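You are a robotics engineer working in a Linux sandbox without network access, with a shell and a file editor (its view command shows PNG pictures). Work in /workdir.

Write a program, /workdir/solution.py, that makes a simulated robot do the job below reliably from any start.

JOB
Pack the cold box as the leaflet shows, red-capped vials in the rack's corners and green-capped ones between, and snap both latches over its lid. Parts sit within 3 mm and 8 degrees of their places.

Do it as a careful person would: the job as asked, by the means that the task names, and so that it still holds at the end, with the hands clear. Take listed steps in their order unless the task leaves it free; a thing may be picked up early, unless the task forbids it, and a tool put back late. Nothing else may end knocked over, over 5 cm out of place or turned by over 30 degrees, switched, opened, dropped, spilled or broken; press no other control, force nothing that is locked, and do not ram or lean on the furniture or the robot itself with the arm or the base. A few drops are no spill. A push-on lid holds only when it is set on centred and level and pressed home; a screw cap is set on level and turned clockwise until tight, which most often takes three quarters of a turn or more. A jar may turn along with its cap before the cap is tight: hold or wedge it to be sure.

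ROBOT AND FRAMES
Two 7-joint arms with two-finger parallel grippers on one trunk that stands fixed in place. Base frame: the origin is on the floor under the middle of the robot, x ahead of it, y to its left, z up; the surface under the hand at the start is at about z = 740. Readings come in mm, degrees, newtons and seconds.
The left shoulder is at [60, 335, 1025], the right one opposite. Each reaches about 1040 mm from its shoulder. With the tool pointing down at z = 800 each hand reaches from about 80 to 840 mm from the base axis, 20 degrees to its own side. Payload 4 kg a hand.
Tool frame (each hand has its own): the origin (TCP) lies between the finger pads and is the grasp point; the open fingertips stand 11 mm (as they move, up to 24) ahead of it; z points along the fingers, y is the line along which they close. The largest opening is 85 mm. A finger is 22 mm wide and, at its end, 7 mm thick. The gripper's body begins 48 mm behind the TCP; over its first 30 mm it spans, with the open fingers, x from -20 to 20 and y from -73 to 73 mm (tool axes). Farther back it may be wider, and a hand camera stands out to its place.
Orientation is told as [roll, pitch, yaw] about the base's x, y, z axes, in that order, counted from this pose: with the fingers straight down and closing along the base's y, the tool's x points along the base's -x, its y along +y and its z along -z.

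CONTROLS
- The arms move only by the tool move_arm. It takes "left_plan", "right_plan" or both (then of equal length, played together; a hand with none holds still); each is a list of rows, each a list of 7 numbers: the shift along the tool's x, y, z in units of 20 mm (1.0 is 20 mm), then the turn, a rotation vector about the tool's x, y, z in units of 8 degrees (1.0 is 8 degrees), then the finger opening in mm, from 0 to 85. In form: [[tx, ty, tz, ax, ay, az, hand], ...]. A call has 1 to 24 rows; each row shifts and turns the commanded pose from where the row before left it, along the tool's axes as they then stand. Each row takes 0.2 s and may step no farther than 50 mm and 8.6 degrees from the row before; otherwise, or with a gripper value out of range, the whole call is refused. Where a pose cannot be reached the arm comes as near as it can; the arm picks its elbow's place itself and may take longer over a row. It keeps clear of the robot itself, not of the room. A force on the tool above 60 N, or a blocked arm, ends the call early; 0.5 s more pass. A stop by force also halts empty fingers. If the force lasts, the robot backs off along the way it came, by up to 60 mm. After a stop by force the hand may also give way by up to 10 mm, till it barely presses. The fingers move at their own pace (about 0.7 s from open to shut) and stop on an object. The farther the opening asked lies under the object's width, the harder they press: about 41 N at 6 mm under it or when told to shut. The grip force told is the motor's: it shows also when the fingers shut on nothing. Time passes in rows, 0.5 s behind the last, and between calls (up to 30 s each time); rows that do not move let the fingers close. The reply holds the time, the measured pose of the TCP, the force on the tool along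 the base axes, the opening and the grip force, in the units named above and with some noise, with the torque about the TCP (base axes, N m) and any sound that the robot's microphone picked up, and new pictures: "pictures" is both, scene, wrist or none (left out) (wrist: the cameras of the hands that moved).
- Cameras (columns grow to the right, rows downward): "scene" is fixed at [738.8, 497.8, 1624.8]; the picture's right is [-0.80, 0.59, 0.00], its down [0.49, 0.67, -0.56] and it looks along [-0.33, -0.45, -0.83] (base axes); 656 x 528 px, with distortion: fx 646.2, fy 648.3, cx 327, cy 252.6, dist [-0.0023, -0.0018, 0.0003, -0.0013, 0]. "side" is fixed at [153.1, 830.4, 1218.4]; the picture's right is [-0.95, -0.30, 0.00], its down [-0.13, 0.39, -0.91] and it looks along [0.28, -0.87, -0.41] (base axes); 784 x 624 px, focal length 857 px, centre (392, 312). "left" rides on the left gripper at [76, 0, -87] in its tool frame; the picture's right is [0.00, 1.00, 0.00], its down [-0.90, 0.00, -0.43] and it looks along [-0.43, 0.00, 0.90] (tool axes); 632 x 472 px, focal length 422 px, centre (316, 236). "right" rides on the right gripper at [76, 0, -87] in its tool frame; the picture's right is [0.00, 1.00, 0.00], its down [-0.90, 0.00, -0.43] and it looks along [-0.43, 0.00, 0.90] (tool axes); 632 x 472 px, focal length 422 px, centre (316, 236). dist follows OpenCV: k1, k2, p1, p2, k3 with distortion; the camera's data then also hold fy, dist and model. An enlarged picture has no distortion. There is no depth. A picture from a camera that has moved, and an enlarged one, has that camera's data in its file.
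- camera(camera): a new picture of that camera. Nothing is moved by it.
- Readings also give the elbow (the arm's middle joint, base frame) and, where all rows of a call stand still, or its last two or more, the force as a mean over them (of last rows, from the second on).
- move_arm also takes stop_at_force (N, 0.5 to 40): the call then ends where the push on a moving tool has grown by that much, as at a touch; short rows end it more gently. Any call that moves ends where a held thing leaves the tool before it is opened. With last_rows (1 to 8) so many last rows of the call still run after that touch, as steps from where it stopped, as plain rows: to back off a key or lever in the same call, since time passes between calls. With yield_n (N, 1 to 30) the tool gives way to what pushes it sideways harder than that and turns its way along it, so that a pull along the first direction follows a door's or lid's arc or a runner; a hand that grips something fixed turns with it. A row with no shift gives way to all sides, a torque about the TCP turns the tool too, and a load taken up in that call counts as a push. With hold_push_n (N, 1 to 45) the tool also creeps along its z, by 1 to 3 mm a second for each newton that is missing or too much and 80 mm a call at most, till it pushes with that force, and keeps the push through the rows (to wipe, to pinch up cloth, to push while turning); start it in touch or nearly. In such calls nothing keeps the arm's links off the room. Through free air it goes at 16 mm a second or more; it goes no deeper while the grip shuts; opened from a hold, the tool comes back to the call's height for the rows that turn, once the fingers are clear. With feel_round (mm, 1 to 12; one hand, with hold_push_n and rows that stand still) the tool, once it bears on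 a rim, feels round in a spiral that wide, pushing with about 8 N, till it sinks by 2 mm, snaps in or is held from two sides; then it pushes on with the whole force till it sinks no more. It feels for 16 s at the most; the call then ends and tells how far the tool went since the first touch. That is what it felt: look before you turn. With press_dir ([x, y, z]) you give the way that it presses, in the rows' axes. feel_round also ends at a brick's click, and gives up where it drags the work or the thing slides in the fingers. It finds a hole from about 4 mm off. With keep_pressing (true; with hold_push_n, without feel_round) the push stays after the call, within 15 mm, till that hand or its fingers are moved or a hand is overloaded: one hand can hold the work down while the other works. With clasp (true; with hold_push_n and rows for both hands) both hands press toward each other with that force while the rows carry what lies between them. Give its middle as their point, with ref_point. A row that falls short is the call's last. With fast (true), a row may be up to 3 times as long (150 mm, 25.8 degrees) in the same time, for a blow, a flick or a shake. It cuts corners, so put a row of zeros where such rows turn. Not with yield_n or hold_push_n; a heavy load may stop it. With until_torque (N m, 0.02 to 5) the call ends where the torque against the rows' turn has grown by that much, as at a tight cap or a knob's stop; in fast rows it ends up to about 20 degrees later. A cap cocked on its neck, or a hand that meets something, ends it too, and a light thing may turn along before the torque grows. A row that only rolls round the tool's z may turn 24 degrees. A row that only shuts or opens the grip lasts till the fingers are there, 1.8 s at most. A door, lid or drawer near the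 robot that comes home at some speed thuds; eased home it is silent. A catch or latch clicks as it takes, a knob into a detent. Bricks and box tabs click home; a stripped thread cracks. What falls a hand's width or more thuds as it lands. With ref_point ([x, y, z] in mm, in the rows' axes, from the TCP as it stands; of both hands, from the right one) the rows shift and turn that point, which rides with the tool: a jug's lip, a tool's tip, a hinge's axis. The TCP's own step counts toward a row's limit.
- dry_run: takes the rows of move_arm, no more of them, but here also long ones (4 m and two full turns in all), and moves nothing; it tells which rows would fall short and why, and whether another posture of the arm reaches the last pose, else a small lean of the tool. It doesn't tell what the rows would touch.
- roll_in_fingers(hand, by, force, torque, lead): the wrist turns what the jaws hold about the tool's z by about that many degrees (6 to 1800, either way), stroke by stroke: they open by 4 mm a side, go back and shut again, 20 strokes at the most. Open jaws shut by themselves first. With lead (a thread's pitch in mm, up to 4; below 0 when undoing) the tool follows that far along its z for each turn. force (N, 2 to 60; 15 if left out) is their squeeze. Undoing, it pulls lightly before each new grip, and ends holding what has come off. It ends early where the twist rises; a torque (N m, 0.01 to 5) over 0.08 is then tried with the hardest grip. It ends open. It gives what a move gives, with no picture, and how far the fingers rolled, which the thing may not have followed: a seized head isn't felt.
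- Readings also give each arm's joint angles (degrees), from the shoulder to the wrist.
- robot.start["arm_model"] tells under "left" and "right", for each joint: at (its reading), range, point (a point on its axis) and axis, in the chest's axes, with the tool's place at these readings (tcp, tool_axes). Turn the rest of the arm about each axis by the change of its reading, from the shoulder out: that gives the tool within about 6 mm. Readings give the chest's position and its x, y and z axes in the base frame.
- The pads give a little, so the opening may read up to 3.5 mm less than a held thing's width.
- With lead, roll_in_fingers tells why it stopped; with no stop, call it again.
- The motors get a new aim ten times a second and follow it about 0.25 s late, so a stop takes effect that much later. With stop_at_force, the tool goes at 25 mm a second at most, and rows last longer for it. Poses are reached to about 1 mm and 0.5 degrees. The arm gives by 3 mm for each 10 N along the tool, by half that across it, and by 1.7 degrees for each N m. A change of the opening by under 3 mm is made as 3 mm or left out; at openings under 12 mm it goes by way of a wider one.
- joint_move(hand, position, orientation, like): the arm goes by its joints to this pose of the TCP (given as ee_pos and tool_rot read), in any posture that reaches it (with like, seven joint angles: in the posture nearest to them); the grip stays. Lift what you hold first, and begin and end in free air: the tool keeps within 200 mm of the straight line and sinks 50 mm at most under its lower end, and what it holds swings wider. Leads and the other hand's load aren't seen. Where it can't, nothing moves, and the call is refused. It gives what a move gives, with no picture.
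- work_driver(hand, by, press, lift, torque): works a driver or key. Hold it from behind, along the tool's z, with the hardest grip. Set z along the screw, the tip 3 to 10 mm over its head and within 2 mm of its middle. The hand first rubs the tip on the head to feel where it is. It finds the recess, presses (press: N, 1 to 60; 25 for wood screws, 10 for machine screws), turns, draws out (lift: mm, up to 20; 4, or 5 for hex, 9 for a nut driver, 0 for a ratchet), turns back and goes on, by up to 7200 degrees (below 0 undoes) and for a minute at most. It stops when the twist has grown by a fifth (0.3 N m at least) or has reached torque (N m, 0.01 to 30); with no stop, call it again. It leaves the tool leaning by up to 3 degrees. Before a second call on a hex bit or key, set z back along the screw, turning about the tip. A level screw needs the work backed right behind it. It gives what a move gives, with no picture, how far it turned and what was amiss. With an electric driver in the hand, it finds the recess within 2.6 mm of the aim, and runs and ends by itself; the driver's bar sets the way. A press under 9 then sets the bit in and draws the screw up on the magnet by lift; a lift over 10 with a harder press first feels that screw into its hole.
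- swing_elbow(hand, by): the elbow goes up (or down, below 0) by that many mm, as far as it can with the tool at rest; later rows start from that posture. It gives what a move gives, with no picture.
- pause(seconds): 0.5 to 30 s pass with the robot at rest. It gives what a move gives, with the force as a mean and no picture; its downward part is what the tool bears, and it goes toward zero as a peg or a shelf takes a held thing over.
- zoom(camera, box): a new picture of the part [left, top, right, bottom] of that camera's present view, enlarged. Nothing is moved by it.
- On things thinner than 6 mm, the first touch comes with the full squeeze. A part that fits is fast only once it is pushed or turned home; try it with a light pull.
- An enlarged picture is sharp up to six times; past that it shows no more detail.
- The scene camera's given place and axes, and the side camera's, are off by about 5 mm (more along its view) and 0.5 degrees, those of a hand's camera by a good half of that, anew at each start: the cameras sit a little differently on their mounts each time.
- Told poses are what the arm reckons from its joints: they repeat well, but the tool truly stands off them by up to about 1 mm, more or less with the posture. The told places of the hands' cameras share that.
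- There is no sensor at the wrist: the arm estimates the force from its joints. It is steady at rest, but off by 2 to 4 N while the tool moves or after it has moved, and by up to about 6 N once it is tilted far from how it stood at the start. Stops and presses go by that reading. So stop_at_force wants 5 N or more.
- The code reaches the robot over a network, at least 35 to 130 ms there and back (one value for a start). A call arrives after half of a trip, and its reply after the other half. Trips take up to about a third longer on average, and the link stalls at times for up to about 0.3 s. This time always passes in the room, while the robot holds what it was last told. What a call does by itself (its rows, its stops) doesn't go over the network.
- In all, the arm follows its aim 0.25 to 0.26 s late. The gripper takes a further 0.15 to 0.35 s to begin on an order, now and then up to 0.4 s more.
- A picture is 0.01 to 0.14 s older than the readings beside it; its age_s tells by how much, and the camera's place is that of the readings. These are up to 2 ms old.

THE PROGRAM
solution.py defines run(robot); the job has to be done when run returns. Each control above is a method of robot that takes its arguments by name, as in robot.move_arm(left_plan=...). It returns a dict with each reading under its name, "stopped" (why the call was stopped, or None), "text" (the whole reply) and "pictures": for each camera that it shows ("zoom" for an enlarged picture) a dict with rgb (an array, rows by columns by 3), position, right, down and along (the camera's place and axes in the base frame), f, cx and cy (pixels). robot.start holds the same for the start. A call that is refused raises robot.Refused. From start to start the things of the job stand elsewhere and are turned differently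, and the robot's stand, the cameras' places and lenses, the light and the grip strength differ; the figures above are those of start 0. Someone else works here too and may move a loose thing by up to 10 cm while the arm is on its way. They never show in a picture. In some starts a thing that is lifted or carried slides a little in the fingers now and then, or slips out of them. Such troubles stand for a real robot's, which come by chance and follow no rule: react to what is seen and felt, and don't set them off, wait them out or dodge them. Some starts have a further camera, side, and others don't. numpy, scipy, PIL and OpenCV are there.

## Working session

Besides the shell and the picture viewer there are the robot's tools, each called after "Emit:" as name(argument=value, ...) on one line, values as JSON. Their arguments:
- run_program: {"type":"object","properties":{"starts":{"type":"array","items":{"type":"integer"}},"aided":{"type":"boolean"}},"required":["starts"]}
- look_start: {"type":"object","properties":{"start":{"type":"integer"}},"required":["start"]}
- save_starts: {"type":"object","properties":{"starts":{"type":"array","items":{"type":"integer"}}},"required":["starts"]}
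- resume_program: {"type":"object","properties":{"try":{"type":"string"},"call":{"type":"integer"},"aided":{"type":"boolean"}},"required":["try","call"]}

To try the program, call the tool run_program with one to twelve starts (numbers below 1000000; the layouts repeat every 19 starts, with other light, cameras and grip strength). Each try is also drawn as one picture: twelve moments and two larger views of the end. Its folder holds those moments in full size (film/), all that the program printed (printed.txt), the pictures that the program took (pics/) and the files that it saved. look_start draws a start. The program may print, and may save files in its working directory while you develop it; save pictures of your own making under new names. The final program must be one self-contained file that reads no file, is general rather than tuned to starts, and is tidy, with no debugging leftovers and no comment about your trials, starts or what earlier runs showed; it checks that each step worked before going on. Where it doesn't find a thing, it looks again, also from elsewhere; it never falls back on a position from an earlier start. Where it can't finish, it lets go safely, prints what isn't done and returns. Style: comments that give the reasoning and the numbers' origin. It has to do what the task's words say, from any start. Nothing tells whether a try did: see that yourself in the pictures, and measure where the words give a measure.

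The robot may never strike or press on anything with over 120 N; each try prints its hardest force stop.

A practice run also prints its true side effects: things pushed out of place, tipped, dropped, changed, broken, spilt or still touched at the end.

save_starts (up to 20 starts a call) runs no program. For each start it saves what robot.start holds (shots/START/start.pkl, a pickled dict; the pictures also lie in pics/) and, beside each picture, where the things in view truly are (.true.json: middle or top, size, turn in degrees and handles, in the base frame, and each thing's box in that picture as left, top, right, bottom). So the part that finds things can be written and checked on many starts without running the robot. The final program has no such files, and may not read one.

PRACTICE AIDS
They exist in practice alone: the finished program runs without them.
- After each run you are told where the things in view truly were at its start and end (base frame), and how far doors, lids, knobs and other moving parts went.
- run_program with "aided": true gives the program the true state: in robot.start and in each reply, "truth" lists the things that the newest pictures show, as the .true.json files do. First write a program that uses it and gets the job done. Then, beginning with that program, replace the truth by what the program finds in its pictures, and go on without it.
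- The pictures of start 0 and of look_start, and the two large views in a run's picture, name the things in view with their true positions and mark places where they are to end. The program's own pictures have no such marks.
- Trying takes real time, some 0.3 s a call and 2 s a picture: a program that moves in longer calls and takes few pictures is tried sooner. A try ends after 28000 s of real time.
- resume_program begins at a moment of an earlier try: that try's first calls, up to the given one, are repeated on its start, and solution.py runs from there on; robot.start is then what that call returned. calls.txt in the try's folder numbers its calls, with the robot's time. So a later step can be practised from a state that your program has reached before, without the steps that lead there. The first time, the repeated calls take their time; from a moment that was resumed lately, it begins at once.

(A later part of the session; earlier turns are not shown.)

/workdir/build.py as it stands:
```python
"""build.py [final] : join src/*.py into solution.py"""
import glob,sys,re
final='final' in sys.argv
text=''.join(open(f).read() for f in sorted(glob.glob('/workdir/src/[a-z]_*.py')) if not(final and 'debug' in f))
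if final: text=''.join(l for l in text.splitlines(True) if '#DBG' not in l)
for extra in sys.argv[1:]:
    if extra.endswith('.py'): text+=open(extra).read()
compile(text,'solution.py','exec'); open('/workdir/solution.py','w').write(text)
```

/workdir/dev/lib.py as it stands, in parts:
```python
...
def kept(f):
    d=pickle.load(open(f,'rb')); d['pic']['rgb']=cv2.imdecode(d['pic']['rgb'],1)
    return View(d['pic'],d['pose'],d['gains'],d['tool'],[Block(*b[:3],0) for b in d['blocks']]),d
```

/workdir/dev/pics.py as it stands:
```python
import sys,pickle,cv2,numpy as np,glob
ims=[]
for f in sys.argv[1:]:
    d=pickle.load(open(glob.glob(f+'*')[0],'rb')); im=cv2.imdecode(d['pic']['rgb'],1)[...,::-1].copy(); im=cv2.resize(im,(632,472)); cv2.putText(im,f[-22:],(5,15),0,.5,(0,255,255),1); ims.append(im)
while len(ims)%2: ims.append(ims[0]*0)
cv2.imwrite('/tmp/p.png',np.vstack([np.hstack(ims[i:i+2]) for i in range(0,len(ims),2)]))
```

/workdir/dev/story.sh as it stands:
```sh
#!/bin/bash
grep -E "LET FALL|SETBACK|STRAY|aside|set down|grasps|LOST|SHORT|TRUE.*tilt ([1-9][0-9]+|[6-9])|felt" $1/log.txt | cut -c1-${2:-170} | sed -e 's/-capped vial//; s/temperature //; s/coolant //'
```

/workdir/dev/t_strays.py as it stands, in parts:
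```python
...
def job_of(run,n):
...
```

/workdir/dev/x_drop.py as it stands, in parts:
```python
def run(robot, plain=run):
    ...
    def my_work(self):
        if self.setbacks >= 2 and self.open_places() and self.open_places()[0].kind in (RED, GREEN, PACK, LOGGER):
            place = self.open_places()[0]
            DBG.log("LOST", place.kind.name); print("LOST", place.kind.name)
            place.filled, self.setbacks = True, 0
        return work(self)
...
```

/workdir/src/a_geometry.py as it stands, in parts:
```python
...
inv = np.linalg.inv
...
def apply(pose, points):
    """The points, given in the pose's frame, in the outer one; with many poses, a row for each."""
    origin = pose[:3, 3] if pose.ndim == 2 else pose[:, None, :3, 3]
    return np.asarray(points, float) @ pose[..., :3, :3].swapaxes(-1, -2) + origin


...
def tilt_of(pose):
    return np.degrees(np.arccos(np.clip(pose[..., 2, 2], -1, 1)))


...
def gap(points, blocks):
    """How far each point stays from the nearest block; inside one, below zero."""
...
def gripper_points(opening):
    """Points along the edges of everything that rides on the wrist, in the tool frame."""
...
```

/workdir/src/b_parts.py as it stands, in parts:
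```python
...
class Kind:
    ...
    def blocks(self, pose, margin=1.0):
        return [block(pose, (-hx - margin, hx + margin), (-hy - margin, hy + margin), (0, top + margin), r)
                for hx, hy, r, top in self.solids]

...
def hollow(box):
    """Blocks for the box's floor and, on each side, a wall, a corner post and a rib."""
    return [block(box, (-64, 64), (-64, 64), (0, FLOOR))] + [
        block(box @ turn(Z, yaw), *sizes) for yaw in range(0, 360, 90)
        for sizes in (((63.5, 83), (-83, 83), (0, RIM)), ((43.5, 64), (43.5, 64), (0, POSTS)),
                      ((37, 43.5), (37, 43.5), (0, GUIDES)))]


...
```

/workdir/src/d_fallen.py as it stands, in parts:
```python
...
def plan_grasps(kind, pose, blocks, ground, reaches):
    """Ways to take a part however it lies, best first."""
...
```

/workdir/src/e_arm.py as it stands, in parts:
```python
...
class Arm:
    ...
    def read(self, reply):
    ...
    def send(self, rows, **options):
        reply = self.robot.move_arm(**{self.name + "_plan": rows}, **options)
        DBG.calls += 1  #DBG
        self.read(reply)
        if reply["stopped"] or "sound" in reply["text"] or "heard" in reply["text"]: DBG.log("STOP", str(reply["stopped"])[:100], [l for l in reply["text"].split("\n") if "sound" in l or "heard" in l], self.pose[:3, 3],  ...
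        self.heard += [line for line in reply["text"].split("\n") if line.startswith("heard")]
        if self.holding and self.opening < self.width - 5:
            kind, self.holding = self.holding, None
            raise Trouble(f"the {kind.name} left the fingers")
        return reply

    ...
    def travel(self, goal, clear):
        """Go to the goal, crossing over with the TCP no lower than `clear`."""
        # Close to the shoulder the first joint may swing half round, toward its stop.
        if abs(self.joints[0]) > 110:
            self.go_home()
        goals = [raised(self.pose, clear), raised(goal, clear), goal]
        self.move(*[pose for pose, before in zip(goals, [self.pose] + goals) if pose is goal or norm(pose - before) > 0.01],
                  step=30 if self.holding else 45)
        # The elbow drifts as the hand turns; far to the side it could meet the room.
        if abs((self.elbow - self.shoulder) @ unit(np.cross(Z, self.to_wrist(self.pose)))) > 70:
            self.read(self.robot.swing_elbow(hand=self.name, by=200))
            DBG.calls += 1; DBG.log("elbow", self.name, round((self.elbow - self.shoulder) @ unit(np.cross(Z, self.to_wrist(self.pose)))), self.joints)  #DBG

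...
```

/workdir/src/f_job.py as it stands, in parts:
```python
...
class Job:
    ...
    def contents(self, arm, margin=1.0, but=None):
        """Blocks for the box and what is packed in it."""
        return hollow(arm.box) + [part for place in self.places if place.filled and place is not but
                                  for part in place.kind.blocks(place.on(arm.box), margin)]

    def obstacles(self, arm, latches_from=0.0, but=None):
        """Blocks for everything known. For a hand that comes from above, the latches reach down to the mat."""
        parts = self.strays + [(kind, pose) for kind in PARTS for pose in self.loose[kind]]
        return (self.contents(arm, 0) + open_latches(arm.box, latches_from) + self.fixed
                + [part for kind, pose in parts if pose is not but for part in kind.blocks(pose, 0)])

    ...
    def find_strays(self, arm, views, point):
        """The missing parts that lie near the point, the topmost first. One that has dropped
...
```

```bash
cd /workdir; ls runs/022_start12 | grep stray | head -4;  ls runs/022_start13 | grep stray | awk -F_ '{print $1}' | tr '\n' ' ' | cut -c1-600; echo; ls runs/022_start7 | grep latch; sed -n '/LET FALL vial rack/,+14p' runs/022_start12/log.txt | cut -c1-170;  sed -n '/\[76 157s\] STRAY/,+8p' runs/022_start13/log.txt | cut -c1-220
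```

```text
v054_stray.pkl
v055_stray.pkl
v056_stray.pkl
v057_stray.pkl
v020 v021 v022 v023 v024 v025 v026 v027 v028 v041 v042 v043 v048 v049 v050 v051 v052 v053 v054 v055 v056 v057 v058 v059 v060 v061 v062 v063 v064 v065 v066 v067 v068 v069 v070 v071 v072 v073 v074 v079 v080 v081 v082 v083 v084 v085 v086 v087 v088 v089 v090 v091 v092 v093 v096 v097 v098 v101 v102 v103 v130 v131 v132 v133 v134 v135 v136 v137 v138 v139 v140 v141 v142 v143 v144 v145 v146 v147 v148 v149 v150 v151 v152 v153 v154 v155 v156 v157 v158 v159 v164 v165 v166 v167 v168 v169 v170 v171 v172 v173 v174 v175 v176 v177 v178 v179 v180 v181 v182 v183 v184 v185 v186 v187 v188 v189 v190 v191 v192 v193 

v163_latch.pkl
v164_latched.pkl
v165_latch.pkl
v166_latched.pkl
v167_latch.pkl
v168_latched.pkl
v169_latch.pkl
v170_latched.pkl
v171_latch.pkl
v172_latched.pkl
v173_latch.pkl
v174_latched.pkl
v175_latch.pkl
v176_latched.pkl
v177_latch.pkl
v178_latched.pkl
v179_latch.pkl
v180_latched.pkl
v181_latch.pkl
v182_latched.pkl
v183_latch.pkl
v184_latched.pkl
v185_latch.pkl
v186_latched.pkl
v187_latch.pkl
v188_latched.pkl
v189_latch.pkl
v190_latched.pkl
v191_latch.pkl
v192_latched.pkl
v193_latch.pkl
v194_latched.pkl
[213 367s] LET FALL vial rack [  0.3   0.2 135.9]
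[213 367s] SETBACK the vial rack was let fall [529.8  83.2 957.8] [  0.4   0.4 210.8]
[216 373s] box refit [0.04, 0.19, -0.23, -0.02] [1.0, 96.0, 96.0, 0.12]
[223 387s] box refit [0.19, 0.48, -0.04, -0.02] [1.0, 96.0, 96.0, 0.12]
[227 394s] survey {'coolant pack': [], 'vial rack': [], 'red-capped vial': [(363.0, -53.0, 748.0, 0), (408.0, -51.0, 748.0, 0), (361.0, -8.0, 748.0, 0), (406.0, -6.0, 748
[233 408s] elbow left -44 [ 41.  34.  20.  76.  -8.  72. -78.]
[234 409s] fallen vial rack q0.42/99/t102 q0.35/93/t103 q0.32/75/t101 q0.12/106/t1
[237 446s] elbow left 36 [ 19.  36. -14.  72.   6.  75. 133.]
[242 456s] elbow left -20 [ 35.  33.  10.  76.  -2.  70. -71.]
[243 457s] fallen vial rack q0.52/145/t105 q0.50/142/t105 q0.42/106/t105 q0.40/96/t104
[250 501s] fallen vial rack q0.44/64/t99 q0.43/63/t90 q0.40/60/t104 q0.19/66/t3
[257 542s] fallen vial rack q0.42/83/t91 q0.42/83/t91 q0.32/66/t103 q0.15/68/t1
[260 581s] elbow right -55 [ 22.  24. -25.  94.   9.  67. 131.]
[265 591s] fallen vial rack q0.64/108/t87 q0.50/117/t95 q0.49/115/t95 q0.44/117/t91
[272 637s] fallen vial rack q0.41/96/t99 q0.43/86/t89 q0.43/85/t93 q0.41/83/t90
[76 157s] STRAY coolant pack left [ 19.5 190.8  13.4] 91
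[76 157s] grasps 42 w68 r4.1 m4 7.5| w68 r4.0 m4 7.5| w68 r4.0 m4 7.5| w68 r3.9 m4 7.5| w68 r4.0 m4 7.5|
[76 157s] berths 115 24.0
[76 157s] berths 115 24.0
[76 157s] berths 116 24.0
[76 157s] berths 46 16.0
[76 157s] berths 115 24.0
[76 157s] berths 115 24.0
[76 157s] berths 47 16.0
```

```bash
cd /workdir; python3 dev/pics.py runs/022_start12/v054 runs/022_start12/v055 runs/022_start13/v164 runs/022_start13/v021 runs/022_start7/v165 runs/022_start2/v047
```

```text
(no output)
```

View /tmp/p.png

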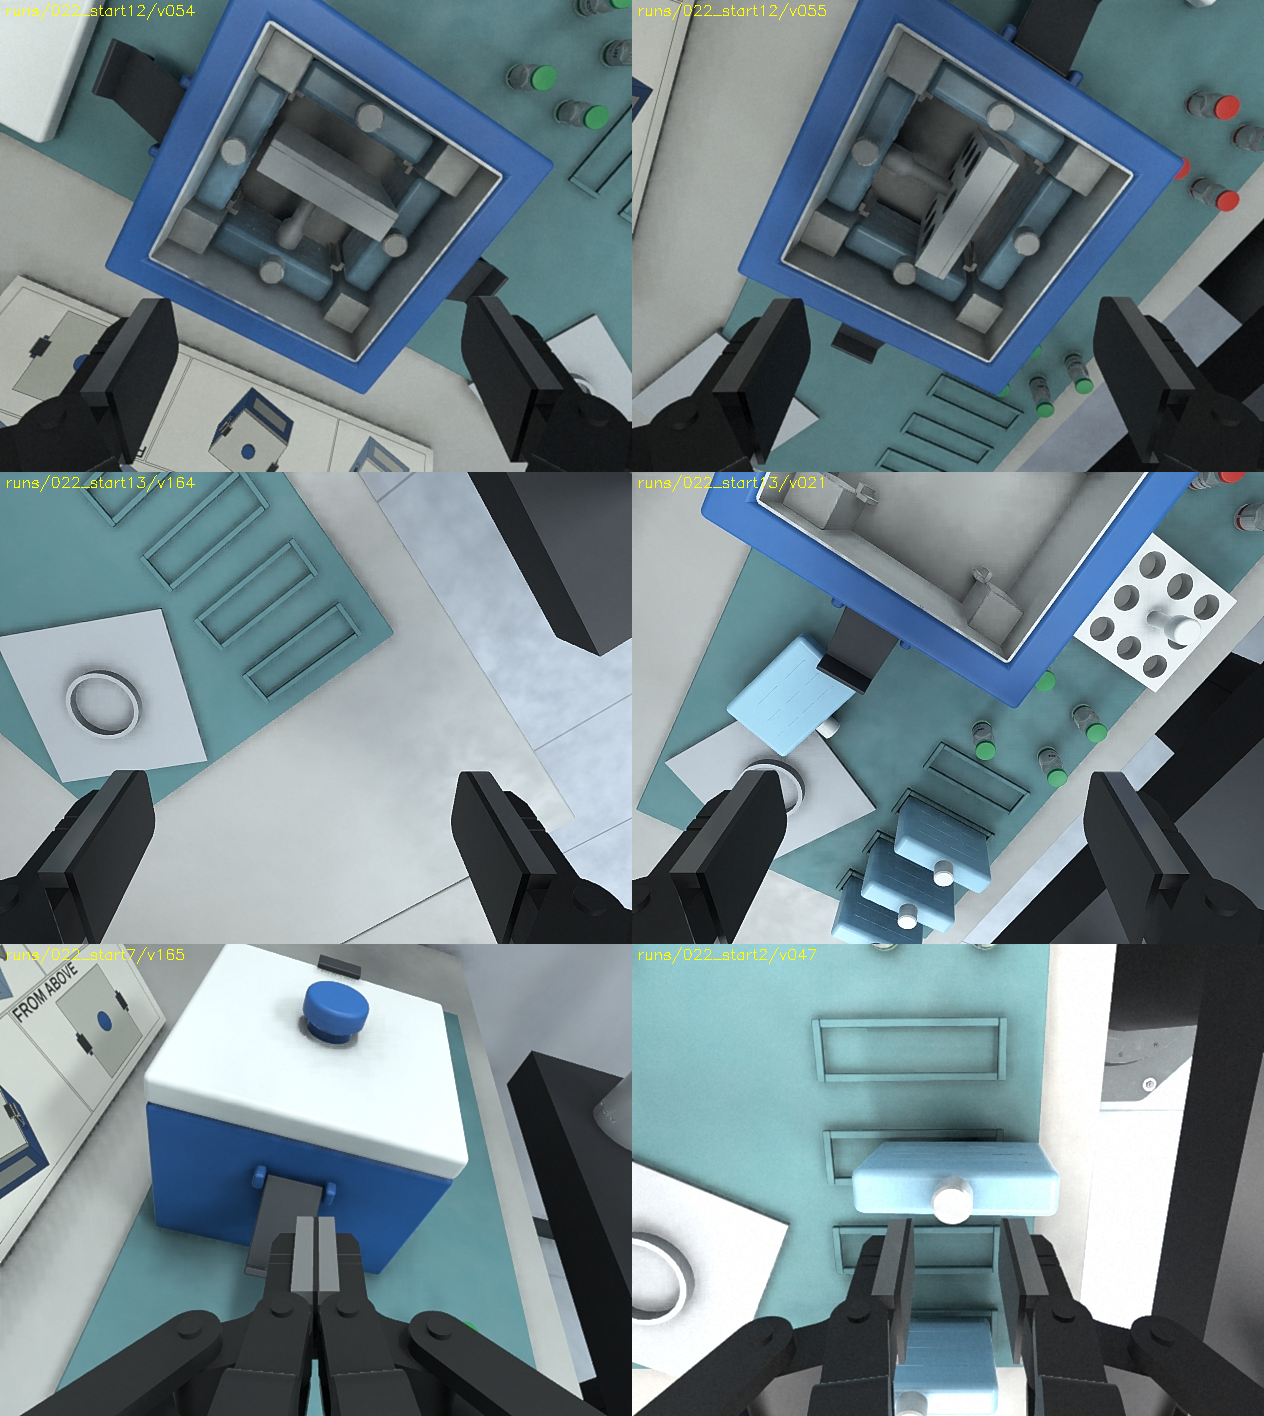

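```bash
cd /workdir; sed -n '/\[226 434s\] STRAY/,+24p' runs/022_start2/log.txt | cut -c1-220; ls runs/022_start2 | grep aside; python3 dev/pics.py runs/022_start2/v057 runs/022_start2/v058 $(ls runs/022_start2/*aside.pkl | head -2)
```

```text
[226 434s] STRAY coolant pack left [ 1.8 -6.9 25.7] 90
[226 434s] grasps 6 w15 r-0.5 m0 -9.3| w15 r-0.3 m0 -10.1| w15 r-1.0 m0 -12.2| w15 r-0.9 m0 -14.1| w15 r-1.3 m0 -15.7|
[226 434s] berths 130 15.181399
[227 434s] dry every row is in reach
[227 434s] aside coolant pack w 14.8 open 18 up [1. 0. 0.] lean 8 to [-30.  151.6   9.5] 9
[230 475s] settled 1 [ 0.2  0.4 -0.2] [ 0.1 -0.2  0.2]
[231 477s] STOP stopped in row 6 (left hand): the force on the tool changed by as much as was asked; the commanded p [] [ 476.9 -109.4  807.1] [2.9 0.4 1.5] 18.1
[231 477s] down [  2.5   0.1 -13.    0.2   0.4  -0.1] [2.9 0.4 1.5]
[240 497s] elbow right 25 [ 41.  28.  13.  85.  -3.  67. -83.]
[241 498s] fallen coolant pack q0.84/237/t88
[241 498s] STRAY coolant pack right [ 1.8 -6.7 26.1] 88
[241 498s] grasps 6 w15 r0.4 m0 -4.7| w15 r0.2 m0 -5.9| w15 r-0.2 m0 -8.6| w15 r-0.6 m0 -11.7| w15 r-0.7 m0 -12.0|
[241 498s] berths 0 0.0
[241 498s] berths 0 0.0
[241 498s] berths 0 0.0
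[241 498s] berths 0 0.0
[241 498s] berths 0 0.0
[241 498s] berths 0 0.0
[244 538s] elbow left 31 [ 38.  43. -12.  58.   6.  82. 127.]
[249 548s] elbow left -61 [ 59.  42.  29.  63. -16.  78. -56.]
[250 548s] fallen coolant pack q0.83/237/t91 q0.22/52/t3
[250 548s] STRAY coolant pack left [ 1.9 -6.8 25.4] 91
[250 548s] grasps 5 w15 r-0.6 m0 -11.3| w15 r-1.6 m0 -16.4| w15 r-1.9 m0 -19.3| w15 r-2.5 m0 -22.1| w15 r-2.2 m0 -23.1|
[250 548s] berths 130 15.181399
[251 548s] dry every row is in reach
v061_aside.pkl
v068_aside.pkl
v075_aside.pkl
v129_aside.pkl
```

View /tmp/p.png

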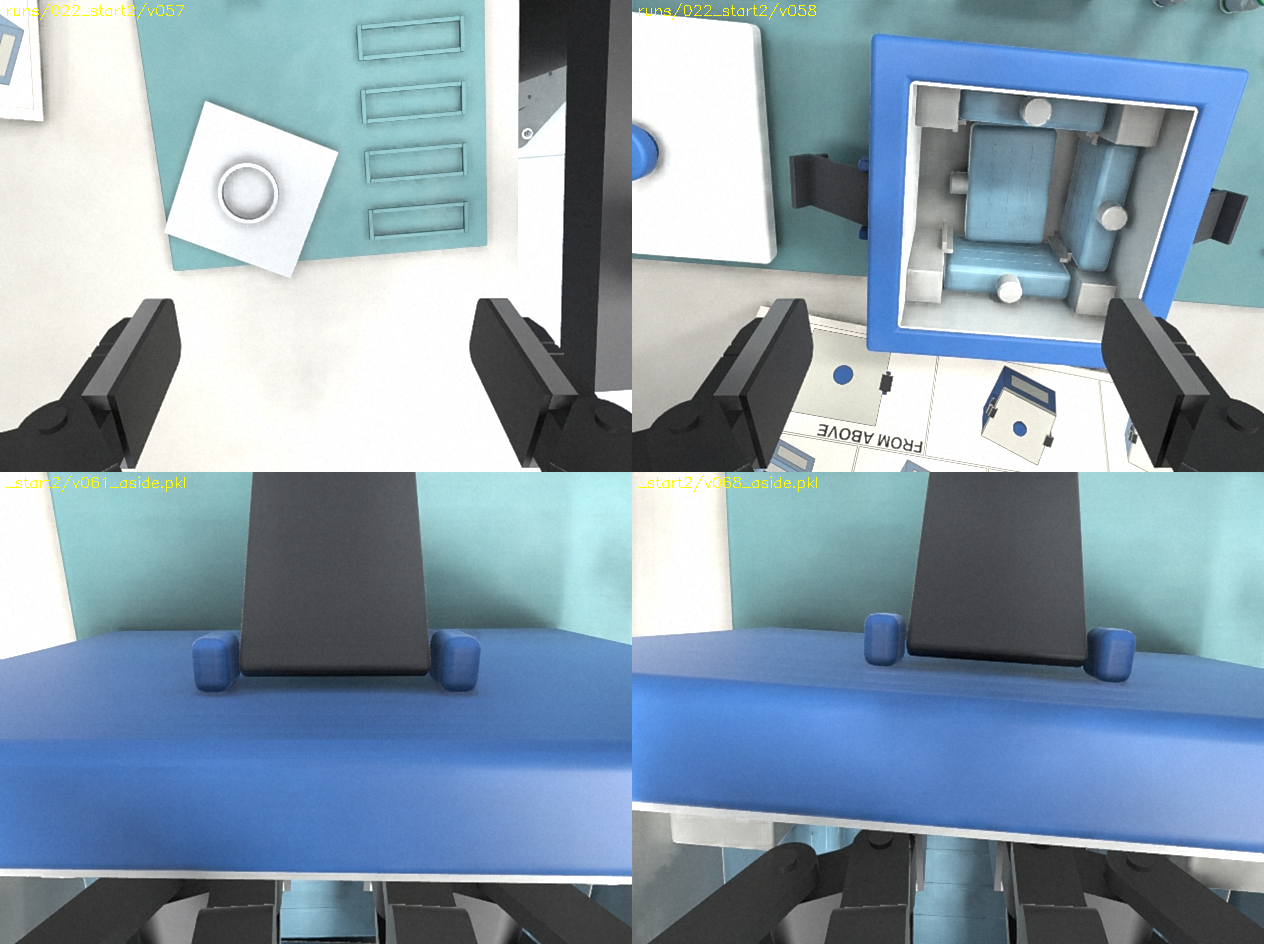

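```bash
cd /workdir; grep -E "down \[|settled" runs/022_start2/log.txt | sed -n '/\[230/,+6p'; cat > /tmp/t.py <<'E'
exec(open('/workdir/dev/t_strays.py').read().split("if __name__=='__main__':\n  for")[0])
job,arm,vs,d=job_of('022_start2',58)
st=job.find_strays(arm,vs,np.array(d['point'])); kind,pose=st[0]
for n in (61,68,75):
    v,d=kept(f'/workdir/runs/022_start2/v{n:03d}_aside.pkl'); box=d['box']
    pts=gripper_points(18); W=apply(v.tool,pts)
    print('tool',apply(inv(box),v.tool[:3,3]),'z axis',box[:3,:3].T@v.tool[:3,2],'x axis',box[:3,:3].T@v.tool[:3,0])
    for name,bl in (('box',hollow(box)),('packs',job.contents(arm,0)[13:]),('itself',kind.blocks(pose,0))):
        g=gap(W,bl); o=np.argsort(g)[:3]
        print('  ',name,[(round(g[i],1),pts[i].round().tolist(),apply(inv(box),W[i]).round().tolist()) for i in o])
E
cd /tmp/w; OMP_NUM_THREADS=1 python3 /tmp/t.py
```

```text
[230 475s] settled 1 [ 0.2  0.4 -0.2] [ 0.1 -0.2  0.2]
[231 477s] down [  2.5   0.1 -13.    0.2   0.4  -0.1] [2.9 0.4 1.5]
[255 589s] settled 2 [ 0.2  0.3 -0.3] [-0.  -0.1  0.2]
[256 590s] down [  2.9  -0.3 -12.7   0.1   0.1  -0.2] [-0.5  0.1  1.4]
[277 697s] settled 1 [-0.3  0.   0.6] [-0.1 -0.2  0.1]
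[278 699s] down [  2.5   0.4 -11.    0.3   0.2  -0.1] [-0.4  2.2  1.7]
[309 791s] settled 1 [ 0.2  0.2 -0.1] [-0.3 -0.1  0.1]
fallen coolant pack q0.89/268/t90 q0.87/257/t92 q0.88/251/t90 q0.88/248/t91
STRAY coolant pack x [ 1.8  -6.91 25.62] 90
tool [  2.02 -39.15  59.46] z axis [ 0.03 -0.15 -0.99] x axis [-0.01 -0.99  0.15]
   box [(np.float64(-0.5), [9.0, 46.0, -26.0], [-45.0, -44.0, 85.0]), (np.float64(0.1), [9.0, -42.0, -19.0], [43.0, -45.0, 80.0]), (np.float64(0.9), [9.0, -46.0, -26.0], [47.0, -44.0, 88.0])]
   packs [(np.float64(3.6), [-9.0, 42.0, -19.0], [-40.0, -27.0, 75.0]), (np.float64(5.2), [-9.0, -37.0, -17.0], [39.0, -28.0, 76.0]), (np.float64(5.4), [-14.0, -37.0, -19.0], [39.0, -23.0, 77.0])]
   itself [(np.float64(1.9), [-11.0, 16.0, 24.0], [-14.0, -32.0, 33.0]), (np.float64(1.9), [-11.0, 16.0, 24.0], [-14.0, -32.0, 33.0]), (np.float64(2.0), [-11.0, 15.0, 24.0], [-12.0, -32.0, 33.0])]
tool [  4.32 -38.94  61.16] z axis [ 0.06 -0.22 -0.97] x axis [ 0.06 -0.97  0.22]
   box [(np.float64(0.8), [9.0, 46.0, -26.0], [-43.0, -45.0, 86.0]), (np.float64(2.5), [-9.0, 61.0, -59.0], [-61.0, -22.0, 114.0]), (np.float64(2.6), [14.0, -37.0, -19.0], [41.0, -46.0, 84.0])]
   packs [(np.float64(4.8), [-9.0, 42.0, -19.0], [-39.0, -29.0, 75.0]), (np.float64(5.1), [-9.0, -37.0, -17.0], [40.0, -24.0, 77.0]), (np.float64(5.7), [-14.0, -37.0, -19.0], [39.0, -19.0, 78.0])]
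   itself [(np.float64(4.0), [-11.0, 9.0, 24.0], [-4.0, -34.0, 35.0]), (np.float64(4.0), [-11.0, 9.0, 24.0], [-4.0, -34.0, 35.0]), (np.float64(4.2), [-11.0, -16.0, 24.0], [22.0, -32.0, 36.0])]
tool [  0.62 -38.55  59.26] z axis [ 0.01 -0.18 -0.98] x axis [ 0.02 -0.98  0.18]
   box [(np.float64(-0.5), [9.0, 46.0, -26.0], [-46.0, -44.0, 86.0]), (np.float64(1.0), [9.0, -42.0, -19.0], [43.0, -43.0, 79.0]), (np.float64(1.8), [9.0, -46.0, -26.0], [47.0, -42.0, 87.0])]
   packs [(np.float64(3.5), [-9.0, 42.0, -19.0], [-42.0, -28.0, 76.0]), (np.float64(4.1), [-9.0, -42.0, -19.0], [42.0, -25.0, 76.0]), (np.float64(6.5), [9.0, -37.0, -17.0], [38.0, -43.0, 78.0])]
   itself [(np.float64(2.4), [-11.0, 16.0, 24.0], [-16.0, -32.0, 33.0]), (np.float64(2.4), [-11.0, 16.0, 24.0], [-16.0, -32.0, 33.0]), (np.float64(2.4), [-11.0, 15.0, 24.0], [-14.0, -32.0, 33.0])]
```

```bash
cd /workdir; cat > /tmp/t.py <<'E'
exec(open('/workdir/dev/t_strays.py').read().split("if __name__=='__main__':\n  for")[0])
job,arm,vs,d=job_of('022_start2',58)
st=job.find_strays(arm,vs,np.array(d['point'])); kind,pose=st[0]
ok=lambda tools: np.ones(len(tools),bool)
for k in (3,2,1,0):
    for i,p in enumerate(job.places[:4]): p.filled=i<k
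    gs=plan_grasps(kind,pose,job.obstacles(arm,but=pose),arm.box[2,3],ok)
    print(k,[(g.width,round(180-tilt_of(g.tool)),g.up) for g in gs[:3]])
E
cd /tmp/w; OMP_NUM_THREADS=1 python3 /tmp/t.py; cd /workdir; grep -h "left the fingers" runs/0{15,16,17,18,19,20,21,22}_*/log.txt | cut -c1-130 | awk '{$1="";$2="";$3=""; print}' | sed 's/left the fingers//' | sort | head -60
```

```text
fallen coolant pack q0.89/268/t90 q0.87/257/t92 q0.88/251/t90 q0.88/248/t91
STRAY coolant pack x [ 1.8  -6.91 25.62] 90
grasps 6 w15 r-0.1 m0 -7.7| w15 r-0.4 m0 -9.4| w15 r-1.0 m0 -15.9| w15 r-1.6 m0 -18.2| w15 r-1.4 m0 -18.7|
3 [(14.8, 11, array([-1., -0., -0.])), (14.8, 9, array([-1., -0., -0.])), (14.8, 7, array([-1., -0., -0.]))]
grasps 6 w15 r0.1 m0 -7.7| w15 r-0.3 m0 -8.1| w15 r-0.3 m0 -8.5| w15 r-0.5 m0 -11.3| w15 r-0.8 m0 -12.9|
2 [(14.8, 17, array([-1., -0., -0.])), (14.8, 10, array([-1., -0., -0.])), (14.8, 10, array([-1., -0., -0.]))]
grasps 6 w15 r-0.6 m0 -10.3| w15 r-0.5 m0 -10.3| w15 r-0.5 m0 -10.7| w15 r-1.1 m0 -14.6| w15 r-1.2 m0 -15.6|
1 [(14.8, 9, array([-1., -0., -0.])), (14.8, 15, array([-1., -0., -0.])), (14.8, 9, array([-1., -0., -0.]))]
grasps 6 w15 r-0.3 m0 -9.4| w15 r-0.3 m0 -9.8| w15 r-0.9 m0 -12.6| w15 r-0.7 m0 -12.6| w15 r-0.8 m0 -13.4|
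0 [(14.8, 14, array([-1., -0., -0.])), (14.8, 8, array([-1., -0., -0.])), (14.8, 10, array([-1., -0., -0.]))]
   the coolant pack  [ 472. -110.6 967. ] [ -3. -40.1 219.5]
   the coolant pack  [294.9 271.1 937.6] [-137.2 241.2 189.1]
   the coolant pack  [312.1 171.1 845.4] [-162.4 240.9 97.9]
   the coolant pack  [336.9 276.6 844.7] [-137.2 347.1 96.1]
   the coolant pack  [337.5 223.5 844.9] [-136.5 294.2 96.7]
   the coolant pack  [337.8 276.6 920.1] [-137.1 346.8 171.9]
   the coolant pack  [344.7 168.6 932.7] [-137.6 188.3 184.5]
   the coolant pack  [345. 174. 843.] [-137.6 294.2 95.9]
   the coolant pack  [346.3 173.3 936.8] [-137.2 293.1 190.4]
   the coolant pack  [383.1 318.5 842.6] [-136.3 241.6 95.7]
   the coolant pack  [445.3 377.8 923.1] [-137.2 347.9 175.1]
   the coolant pack  [446.2 377.3 967.7] [-136.2 347.4 219.7]
   the green-capped vial  [303.2 19.9 936.1] [-172.3 90.3 187.2]
   the inner cover  [581.8 391.9 785.3] [ 65.7 306.5 38.4]
   the lid  [ 415.6 -369.2 984.9] [ -21.2 -259.8 236.6]
   the lid  [ 462.4 -285.8 908.9] [ 16.4 -244.8 160.9]
   the lid  [482.9 64.6 937.5] [ -0.4 0.3 189.5]
   the temperature logger  [ 441.5 -130.7 928.1] [-141.1 -161.5 179.6]
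   the vial rack  [315.9 -68.8 960.8] [-158.9 1.5 213.3]
   the vial rack  [473.3 -69.4 968.1] [ 0.6 -0.2 220.3]grep: runs/017_*/log.txt: No such file or directory
grep: runs/018_*/log.txt: No such file or directory
```

```bash
cd /workdir; python3 - <<'E'
import re
p='src/e_arm.py'; s=open(p).read()
old='''        # Close to the shoulder the first joint may swing half round, toward its stop.
        if abs(self.joints[0]) > 110:
'''
new='''        # Close to the shoulder the first joint may swing half round, and a steep lean may bend the
        # wrist through straight. Either moves the joints' stops to where `reaches` doesn't expect them.
        if abs(self.joints[0]) > 110 or self.joints[5] < 0:
'''
assert old in s; open(p,'w').write(s.replace(old,new))
E
sed -i 's/self.setbacks >= 2 and/self.setbacks >= 3 and/' dev/x_drop.py; python3 build.py dev/x_drop.py; for d in runs/020_* runs/022_start9; do awk '$15<10' $d/joints.txt | wc -l; done | tr '\n' ' '
```

```text
0 9 8 5 0 0 0 0 0 0 0 8 9 
```

Emit:
run_program(starts=[7,8,16,3], aided=true)

```text
start 7: the program ran to its end; ended at 1455 s after 750 calls; force stops 0; side effects: cold logger on the floor; picture: runs/023_start7/film.png
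truly, at the start (base frame, mm): blue cold box middle [482.0, -120.0, 805.0], turned -90.0 degrees; coolant pack middle [345.0, 220.0, 782.0], turned 0.0 degrees; coolant pack middle [345.0, 167.0, 782.0], turned 0.0 degrees; coolant pack middle [345.0, 114.0, 782.0], turned 0.0 degrees; coolant pack middle [345.0, 61.0, 782.0], turned 0.0 degrees; white vial rack middle [324.0, -120.0, 780.0], turned -90.0 degrees; red-capped vial middle [364.0, -215.0, 767.0], turned -33.0 degrees; green-capped vial middle [374.0, -34.0, 767.0], turned -53.0 degrees; red-capped vial middle [355.0, -250.0, 767.0], turned -100.0 degrees; green-capped vial middle [355.0, 10.0, 767.0], turned -100.0 degrees; green-capped vial middle [310.0, -35.0, 767.0], turned -60.0 degrees; red-capped vial middle [319.0, -199.0, 767.0], turned -6.0 degrees; green-capped vial middle [310.0, 10.0, 767.0], turned -20.0 degrees; red-capped vial middle [310.0, -250.0, 767.0], turned -20.0 degrees; grey inner cover middle [481.0, 73.0, 754.0], turned -70.0 degrees; yellow temperature logger middle [299.0, -411.0, 756.0], turned -110.0 degrees
truly, at the end (base frame, mm): blue cold box middle [482.0, -120.0, 805.0], turned -90.0 degrees; coolant pack middle [482.0, -174.0, 798.0], turned 0.0 degrees; coolant pack middle [428.0, -119.0, 798.0], turned -90.0 degrees; coolant pack middle [535.0, -120.0, 798.0], turned 90.0 degrees; coolant pack middle [483.0, -67.0, 798.0], turned -180.0 degrees; white vial rack middle [482.0, -119.0, 796.0], turned -90.0 degrees; red-capped vial middle [507.0, -94.0, 787.0], turned -63.0 degrees; green-capped vial middle [508.0, -119.0, 787.0], turned -38.0 degrees; red-capped vial middle [458.0, -144.0, 787.0], turned 155.0 degrees; green-capped vial middle [482.0,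 -94.0, 787.0], turned 35.0 degrees; green-capped vial middle [457.0, -119.0, 787.0], turned -153.0 degrees; red-capped vial middle [457.0, -94.0, 787.0], turned 36.0 degrees; green-capped vial middle [482.0, -144.0, 787.0], turned -63.0 degrees; red-capped vial middle [507.0, -144.0, 787.0], turned -163.0 degrees; grey inner cover middle [483.0, -121.0, 841.0], turned -90.0 degrees; white cold box lid middle [482.0, -120.0, 880.0], turned 0.0 degrees
Setback: the coolant pack was let fall
Setback: the vial rack was let fall
Setback: the green-capped vial was let fall
Setback: the temperature logger was let fall
Setback: no temperature logger stands within reach
Setback: no temperature logger stands within reach
LOST temperature logger

start 8: the program ran to its end; ended at 3249 s after 845 calls; force stops 0; side effects: none; picture: runs/023_start8/film.png
truly, at the start (base frame, mm): blue cold box middle [482.0, -20.0, 805.0], turned -90.0 degrees; coolant pack middle [345.0, 320.0, 782.0], turned 0.0 degrees; coolant pack middle [345.0, 267.0, 782.0], turned 0.0 degrees; coolant pack middle [345.0, 214.0, 782.0], turned 0.0 degrees; coolant pack middle [345.0, 161.0, 782.0], turned 0.0 degrees; white vial rack middle [324.0, -20.0, 780.0], turned -90.0 degrees; red-capped vial middle [355.0, -105.0, 767.0], turned -140.0 degrees; green-capped vial middle [355.0, 65.0, 767.0], turned -140.0 degrees; red-capped vial middle [355.0, -150.0, 767.0], turned -100.0 degrees; green-capped vial middle [355.0, 110.0, 767.0], turned -100.0 degrees; green-capped vial middle [304.0, 77.0, 767.0], turned -127.0 degrees; red-capped vial middle [310.0, -105.0, 767.0], turned -60.0 degrees; green-capped vial middle [310.0, 110.0, 767.0], turned -20.0 degrees; red-capped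 vial middle [310.0, -150.0, 767.0], turned -20.0 degrees; grey inner cover middle [507.0, 264.0, 754.0], turned 139.0 degrees; yellow temperature logger middle [287.0, -231.0, 756.0], turned -71.0 degrees
truly, at the end (base frame, mm): blue cold box middle [482.0, -20.0, 805.0], turned -90.0 degrees; coolant pack middle [482.0, -73.0, 798.0], turned 0.0 degrees; coolant pack middle [428.0, -21.0, 798.0], turned 90.0 degrees; coolant pack middle [537.0, -20.0, 798.0], turned 90.0 degrees; coolant pack middle [483.0, 34.0, 798.0], turned -180.0 degrees; white vial rack middle [349.0, -19.0, 772.0], turned -90.0 degrees; red-capped vial middle [355.0, -105.0, 767.0], turned -140.0 degrees; green-capped vial middle [355.0, 65.0, 767.0], turned -140.0 degrees; red-capped vial middle [355.0, -150.0, 767.0], turned -100.0 degrees; green-capped vial middle [355.0, 110.0, 767.0], turned -100.0 degrees; green-capped vial middle [304.0, 77.0, 767.0], turned -127.0 degrees; red-capped vial middle [310.0, -105.0, 767.0], turned -60.0 degrees; green-capped vial middle [310.0, 110.0, 767.0], turned -20.0 degrees; red-capped vial middle [310.0, -150.0, 767.0], turned -20.0 degrees; grey inner cover middle [507.0, 264.0, 754.0], turned 139.0 degrees; yellow temperature logger middle [287.0, -231.0, 756.0], turned -71.0 degrees
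Setback: the coolant pack was let fall
Setback: it found no way there; nothing moved
Setback: the coolant pack was let fall
Setback: the vial rack was let fall
Setback: no vial rack stands within reach
Setback: no vial rack stands within reach
Setback: no vial rack stands within reach
Setback: no vial rack stands within reach
Not done: vial rack, red-capped vial, red-capped vial, red-capped vial, red-capped vial, green-capped vial, green-capped vial, green-capped vial, green-capped vial, inner cover, temperature logger, lid, right latch, left latch

start 16: the program ran to its end; ended at 3412 s after 765 calls; force stops 0; side effects: none; picture: runs/023_start16/film.png
truly, at the start (base frame, mm): blue cold box middle [533.0, 4.0, 805.0], turned -91.0 degrees; coolant pack middle [402.0, 346.0, 782.0], turned -1.0 degrees; coolant pack middle [401.0, 293.0, 782.0], turned -1.0 degrees; coolant pack middle [400.0, 240.0, 782.0], turned -1.0 degrees; coolant pack middle [399.0, 187.0, 782.0], turned -1.0 degrees; white vial rack middle [375.0, 7.0, 780.0], turned -91.0 degrees; red-capped vial middle [405.0, -79.0, 767.0], turned -141.0 degrees; green-capped vial middle [397.0, 87.0, 767.0], turned 172.0 degrees; red-capped vial middle [404.0, -124.0, 767.0], turned -101.0 degrees; green-capped vial middle [408.0, 136.0, 767.0], turned -101.0 degrees; green-capped vial middle [363.0, 92.0, 767.0], turned -61.0 degrees; red-capped vial middle [360.0, -78.0, 767.0], turned -61.0 degrees; green-capped vial middle [363.0, 137.0, 767.0], turned -21.0 degrees; red-capped vial middle [359.0, -123.0, 767.0], turned -21.0 degrees; grey inner cover middle [575.0, 260.0, 754.0], turned 112.0 degrees; yellow temperature logger middle [341.0, -226.0, 756.0],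 turned 123.0 degrees
truly, at the end (base frame, mm): blue cold box middle [530.0, 3.0, 805.0], turned -92.0 degrees; coolant pack middle [476.0, 5.0, 798.0], turned -92.0 degrees; coolant pack middle [533.0, -7.0, 773.0], turned -69.0 degrees; coolant pack middle [585.0, 1.0, 798.0], turned 88.0 degrees; coolant pack middle [532.0, 56.0, 798.0], turned 178.0 degrees; white vial rack middle [546.0, -16.0, 805.0], turned -90.0 degrees; red-capped vial middle [405.0, -79.0, 767.0], turned -141.0 degrees; green-capped vial middle [397.0, 87.0, 767.0], turned 172.0 degrees; red-capped vial middle [404.0, -124.0, 767.0], turned -101.0 degrees; green-capped vial middle [408.0, 136.0, 767.0], turned -101.0 degrees; green-capped vial middle [362.0, 92.0, 767.0], turned -61.0 degrees; red-capped vial middle [360.0, -78.0, 767.0], turned -61.0 degrees; green-capped vial middle [363.0, 137.0, 767.0], turned -21.0 degrees; red-capped vial middle [359.0, -123.0, 767.0], turned -21.0 degrees; grey inner cover middle [575.0, 260.0, 754.0], turned 112.0 degrees; yellow temperature logger middle [341.0, -226.0, 756.0], turned 123.0 degrees
Setback: the coolant pack was let fall
Setback: the coolant pack was let fall
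Setback: no coolant pack stands within reach
Setback: no coolant pack stands within reach
Setback: no coolant pack stands within reach
LOST coolant pack
Setback: the vial rack was let fall
Setback: no vial rack stands within reach
Setback: no vial rack stands within reach
Setback: no vial rack stands within reach
Setback: no vial rack stands within reach
Not done: vial rack, red-capped vial, red-capped vial, red-capped vial, red-capped vial, green-capped vial, green-capped vial, green-capped vial, green-capped vial, inner cover, temperature logger, lid, right latch, left latch

start 3: the program ran to its end; ended at 856 s after 539 calls; force stops 0; side effects: none; picture: runs/023_start3/film.png
truly, at the start (base frame, mm): blue cold box middle [538.0, 8.0, 805.0], turned -90.0 degrees; coolant pack middle [398.0, 348.0, 782.0], turned 0.0 degrees; coolant pack middle [399.0, 295.0, 782.0], turned 0.0 degrees; coolant pack middle [399.0, 242.0, 782.0], turned 0.0 degrees; coolant pack middle [399.0, 189.0, 782.0], turned 0.0 degrees; white vial rack middle [380.0, 7.0, 780.0], turned -90.0 degrees; red-capped vial middle [411.0, -77.0, 767.0], turned -140.0 degrees; green-capped vial middle [410.0, 93.0, 767.0], turned -140.0 degrees; red-capped vial middle [411.0, -122.0, 767.0], turned -100.0 degrees; green-capped vial middle [410.0, 138.0, 767.0], turned -100.0 degrees; green-capped vial middle [365.0, 92.0, 767.0], turned -60.0 degrees; red-capped vial middle [366.0, -78.0, 767.0], turned -60.0 degrees; green-capped vial middle [365.0, 137.0, 767.0], turned -20.0 degrees; red-capped vial middle [366.0, -123.0, 767.0], turned -20.0 degrees; grey inner cover middle [565.0, 286.0, 754.0], turned -155.0 degrees; yellow temperature logger middle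 [358.0, -249.0, 756.0], turned 144.0 degrees
truly, at the end (base frame, mm): blue cold box middle [538.0, 8.0, 805.0], turned -90.0 degrees; coolant pack middle [538.0, -45.0, 798.0], turned 0.0 degrees; coolant pack middle [484.0, 8.0, 798.0], turned -90.0 degrees; coolant pack middle [591.0, 8.0, 798.0], turned 90.0 degrees; coolant pack middle [537.0, 62.0, 798.0], turned -179.0 degrees; white vial rack middle [538.0, 8.0, 796.0], turned -89.0 degrees; red-capped vial middle [563.0, 34.0, 787.0], turned -78.0 degrees; green-capped vial middle [563.0, 8.0, 787.0], turned -97.0 degrees; red-capped vial middle [512.0, 33.0, 787.0], turned -87.0 degrees; green-capped vial middle [538.0, 33.0, 787.0], turned 36.0 degrees; green-capped vial middle [513.0, 8.0, 787.0], turned -151.0 degrees; red-capped vial middle [513.0, -18.0, 787.0], turned -106.0 degrees; green-capped vial middle [538.0, -16.0, 787.0], turned -41.0 degrees; red-capped vial middle [563.0, -16.0, 787.0], turned -154.0 degrees; grey inner cover middle [537.0, 9.0, 841.0], turned -179.0 degrees; yellow temperature logger middle [537.0, 9.0, 847.0], turned 150.0 degrees
Setback: the coolant pack was let fall
Setback: the green-capped vial was let fall
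Setback: the temperature logger was let fall
Setback: the lid was let fall
```

```bash
cd /workdir; awk '$15<10' runs/020_start1/joints.txt | head -12; echo == 8; dev/story.sh runs/023_start8 170 | grep -v grasps | head -40; echo == 16; dev/story.sh runs/023_start16 170 | head -16; echo == 7;  dev/story.sh runs/023_start7 170 | tail -8
```

```text
289.8 right 300.0 -133.0 803.0 -180 131.0 -160.0 1403.0 69.0 26.0 24.0 142.0 12.0 5.0 -60.0
290.6 right 300.0 -133.0 804.0 -180 131.0 -160.0 1403.0 69.0 26.0 24.0 142.0 12.0 5.0 -60.0
304.1 right 300.0 -133.0 803.0 180 134.0 -162.0 1403.0 68.0 26.0 22.0 142.0 26.0 4.0 -74.0
304.9 right 300.0 -133.0 803.0 180 134.0 -162.0 1403.0 68.0 26.0 22.0 142.0 26.0 4.0 -74.0
305.7 right 299.0 -134.0 803.0 180 133.0 -162.0 1404.0 68.0 25.0 23.0 142.0 26.0 4.0 -74.0
306.5 right 299.0 -133.0 802.0 180 133.0 -160.0 1403.0 68.0 26.0 23.0 142.0 26.0 4.0 -74.0
307.6 right 299.0 -133.0 802.0 180 133.0 -160.0 1403.0 68.0 26.0 23.0 142.0 26.0 4.0 -74.0
308.4 right 299.0 -133.0 802.0 180 133.0 -160.0 1403.0 68.0 26.0 23.0 142.0 26.0 4.0 -74.0
309.4 right 299.0 -134.0 815.0 180 129.0 -180.0 1412.0 68.0 23.0 21.0 141.0 25.0 8.0 -73.0
== 8
[98 183s] LET FALL pack [-137.1  286.6  137.7]
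[98 183s] SETBACK the pack was let fall [345.  274.9 967.2] [-137.1  294.7  220.4]
[141 288s] STRAY pack left [-136.5  313.1   13.6] 89
[141 288s] STRAY pack left [-137.1  390.     5.6] 101
[142 288s] aside pack w 82 open 85 up [0. 0. 1.] lean 39 to [-20. 170.   0.] 50
[154 344s] SETBACK it found no way there; nothing moved [ 344.3  292.1 1130.9] [-137.8  312.   384.2]
[161 366s] set down [ 0.3 -0.   1.   0.   0.1  0.1] [1.8 1.3 1.4]
[301 871s] STRAY pack left [-136.8  389.8    5.6] 101
[308 917s] STRAY pack left [-136.7  389.6    5.8] 101
[309 917s] aside pack w 56.2 open 73 up [0. 1. 0.] lean 44 to [ 80.  161.6  41. ] 48
[323 970s] set down [-0.7  1.6  0.5  0.3  0.2 -0.1] [0.1 0.2 4. ]
[335 1004s] STRAY pack left [ 78.3 196.9  40.9] 90
[336 1004s] aside pack w 19.0 open 28 up [0. 0. 1.] lean 40 to [-50. 170.   0.] 50
[352 1070s] set down [ 0.8 -0.2  3.5 -0.1 -0.2 -0. ] [0.  2.2 1.7]
[373 1118s] LET FALL pack [-12.4   5.3 136.5]
[373 1118s] SETBACK the pack was let fall [467.   -7.8 966.3] [-15.1  11.8 219.6]
[393 1165s] STRAY pack left [  0.5 -26.3  58.3] 90
[394 1165s] aside pack w 56.2 open 65 up [-0. -1. -0.] lean 0 to [-64.2 135.4  41. ] 0
[415 1229s] set down [-0.2 -0.3 -0.2 -0.4 -0.   0.1] [1.1 0.4 4. ]
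[424 1246s] STRAY pack left [-46.6 164.8  41.4] 90
[425 1246s] aside pack w 19.0 open 28 up [0. 0. 1.] lean 40 to [-50. 170.   0.] 50
[431 1287s] TRUE pack [-46.  164.9  42.3] tilt 90
[441 1311s] set down [-0.2 -0.8  2.5 -0.1  0.1  0.1] [ 0.7  0.9 -0.7]
[488 1392s] LET FALL vial rack [-26.7  -0.2 137. ]
[488 1392s] SETBACK the vial rack was let fall [455.4 -20.6 959.9] [-27.   -0.8 213.1]
[579 1831s] SETBACK no vial rack stands within reach [332.6 311.1 965.7] [-149.6  330.7  219. ]
[665 2314s] SETBACK no vial rack stands within reach [ 411.1  310.4 1060.8] [-71.1 330.  314.1]
[748 2783s] SETBACK no vial rack stands within reach [ 411.8  310.5 1060.5] [-70.  330.  313.7]
[835 3245s] SETBACK no vial rack stands within reach [ 410.6  309.2 1060.7] [-71.3 329.  314.1]
== 16
[75 150s] LET FALL pack [-137.9  233.3  137.1]
[75 150s] SETBACK the pack was let fall [400.1 247.1 967.4] [-137.4  240.9  219.6]
[132 251s] LET FALL pack [-54.2  -0.2 136. ]
[132 251s] SETBACK the pack was let fall [486.5   4.  966.5] [-46.2  -0.5 218.6]
[154 306s] STRAY pack left [  2.3 -11.5  23.8] 88
[154 306s] grasps 0 w15 r-2.8 m0 -25.0| w68 r-2.7 m0 -25.3| w15 r-2.7 m0 -25.6| w68 r-2.7 m0 -25.7| w68 r-2.7 m0 -25.7|
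[161 352s] STRAY pack right [  1.7 -11.1  26. ] 90
[161 352s] grasps 7 w56 r-2.4 m0 -21.6| w15 r-2.5 m0 -22.3| w15 r-2.5 m0 -22.4| w56 r-2.6 m0 -22.7| w56 r-2.3 m0 -22.7|
[168 399s] STRAY pack left [  2.1 -11.1  24.2] 89
[168 399s] grasps 0 w15 r-2.6 m0 -23.4| w15 r-2.6 m0 -23.6| w15 r-2.7 m0 -23.7| w56 r-2.9 m0 -25.1| w68 r-2.8 m0 -25.3|
[176 447s] STRAY pack right [  1.6 -11.   26. ] 89
[176 447s] grasps 0 w15 r-2.5 m0 -22.4| w56 r-2.6 m0 -23.2| w15 r-2.7 m0 -23.8| w56 r-2.5 m0 -23.9| w56 r-2.5 m0 -24.2|
[184 497s] STRAY pack left [  2.4 -10.9  25.2] 93
[184 497s] grasps 1 w56 r-2.5 m0 -22.7| w56 r-2.7 m0 -23.4| w56 r-2.8 m0 -24.6| w56 r-2.8 m0 -25.2| w56 r-3.1 m0 -25.5|
[185 497s] aside pack w 56.2 open 59 up [-1. -0. -0.] lean 7 to [-84.6 175.8   9.5] 5
[202 560s] STRAY pack right [ -1.6 -11.8  25.2] 90
== 7
[521 951s] LET FALL logger [ -75.6 -121.7  136.3]
[521 951s] SETBACK the logger was let fall [ 406.8 -240.6  916.7] [ -75.6 -119.8  169.8]
[522 953s] TRUE yellow logger [-150.7 -412.3 -723.9] tilt 90
[523 954s] TRUE yellow logger [-150.8 -381.3 -723.9] tilt 90
[524 956s] TRUE yellow logger [-150.9 -374.4 -725. ] tilt 90
[605 1144s] SETBACK no logger stands within reach [ 412.2 -451.4 1060.1] [ -69.1 -330.6  313.1]
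[689 1341s] SETBACK no logger stands within reach [ 412.9 -450.7 1061.6] [ -69.  -329.8  314.7]
[689 1341s] LOST logger
```

```bash
cd /workdir; python3 build.py; rm -rf src_v4; cp -r src src_v4
```

```text
(no output)
```

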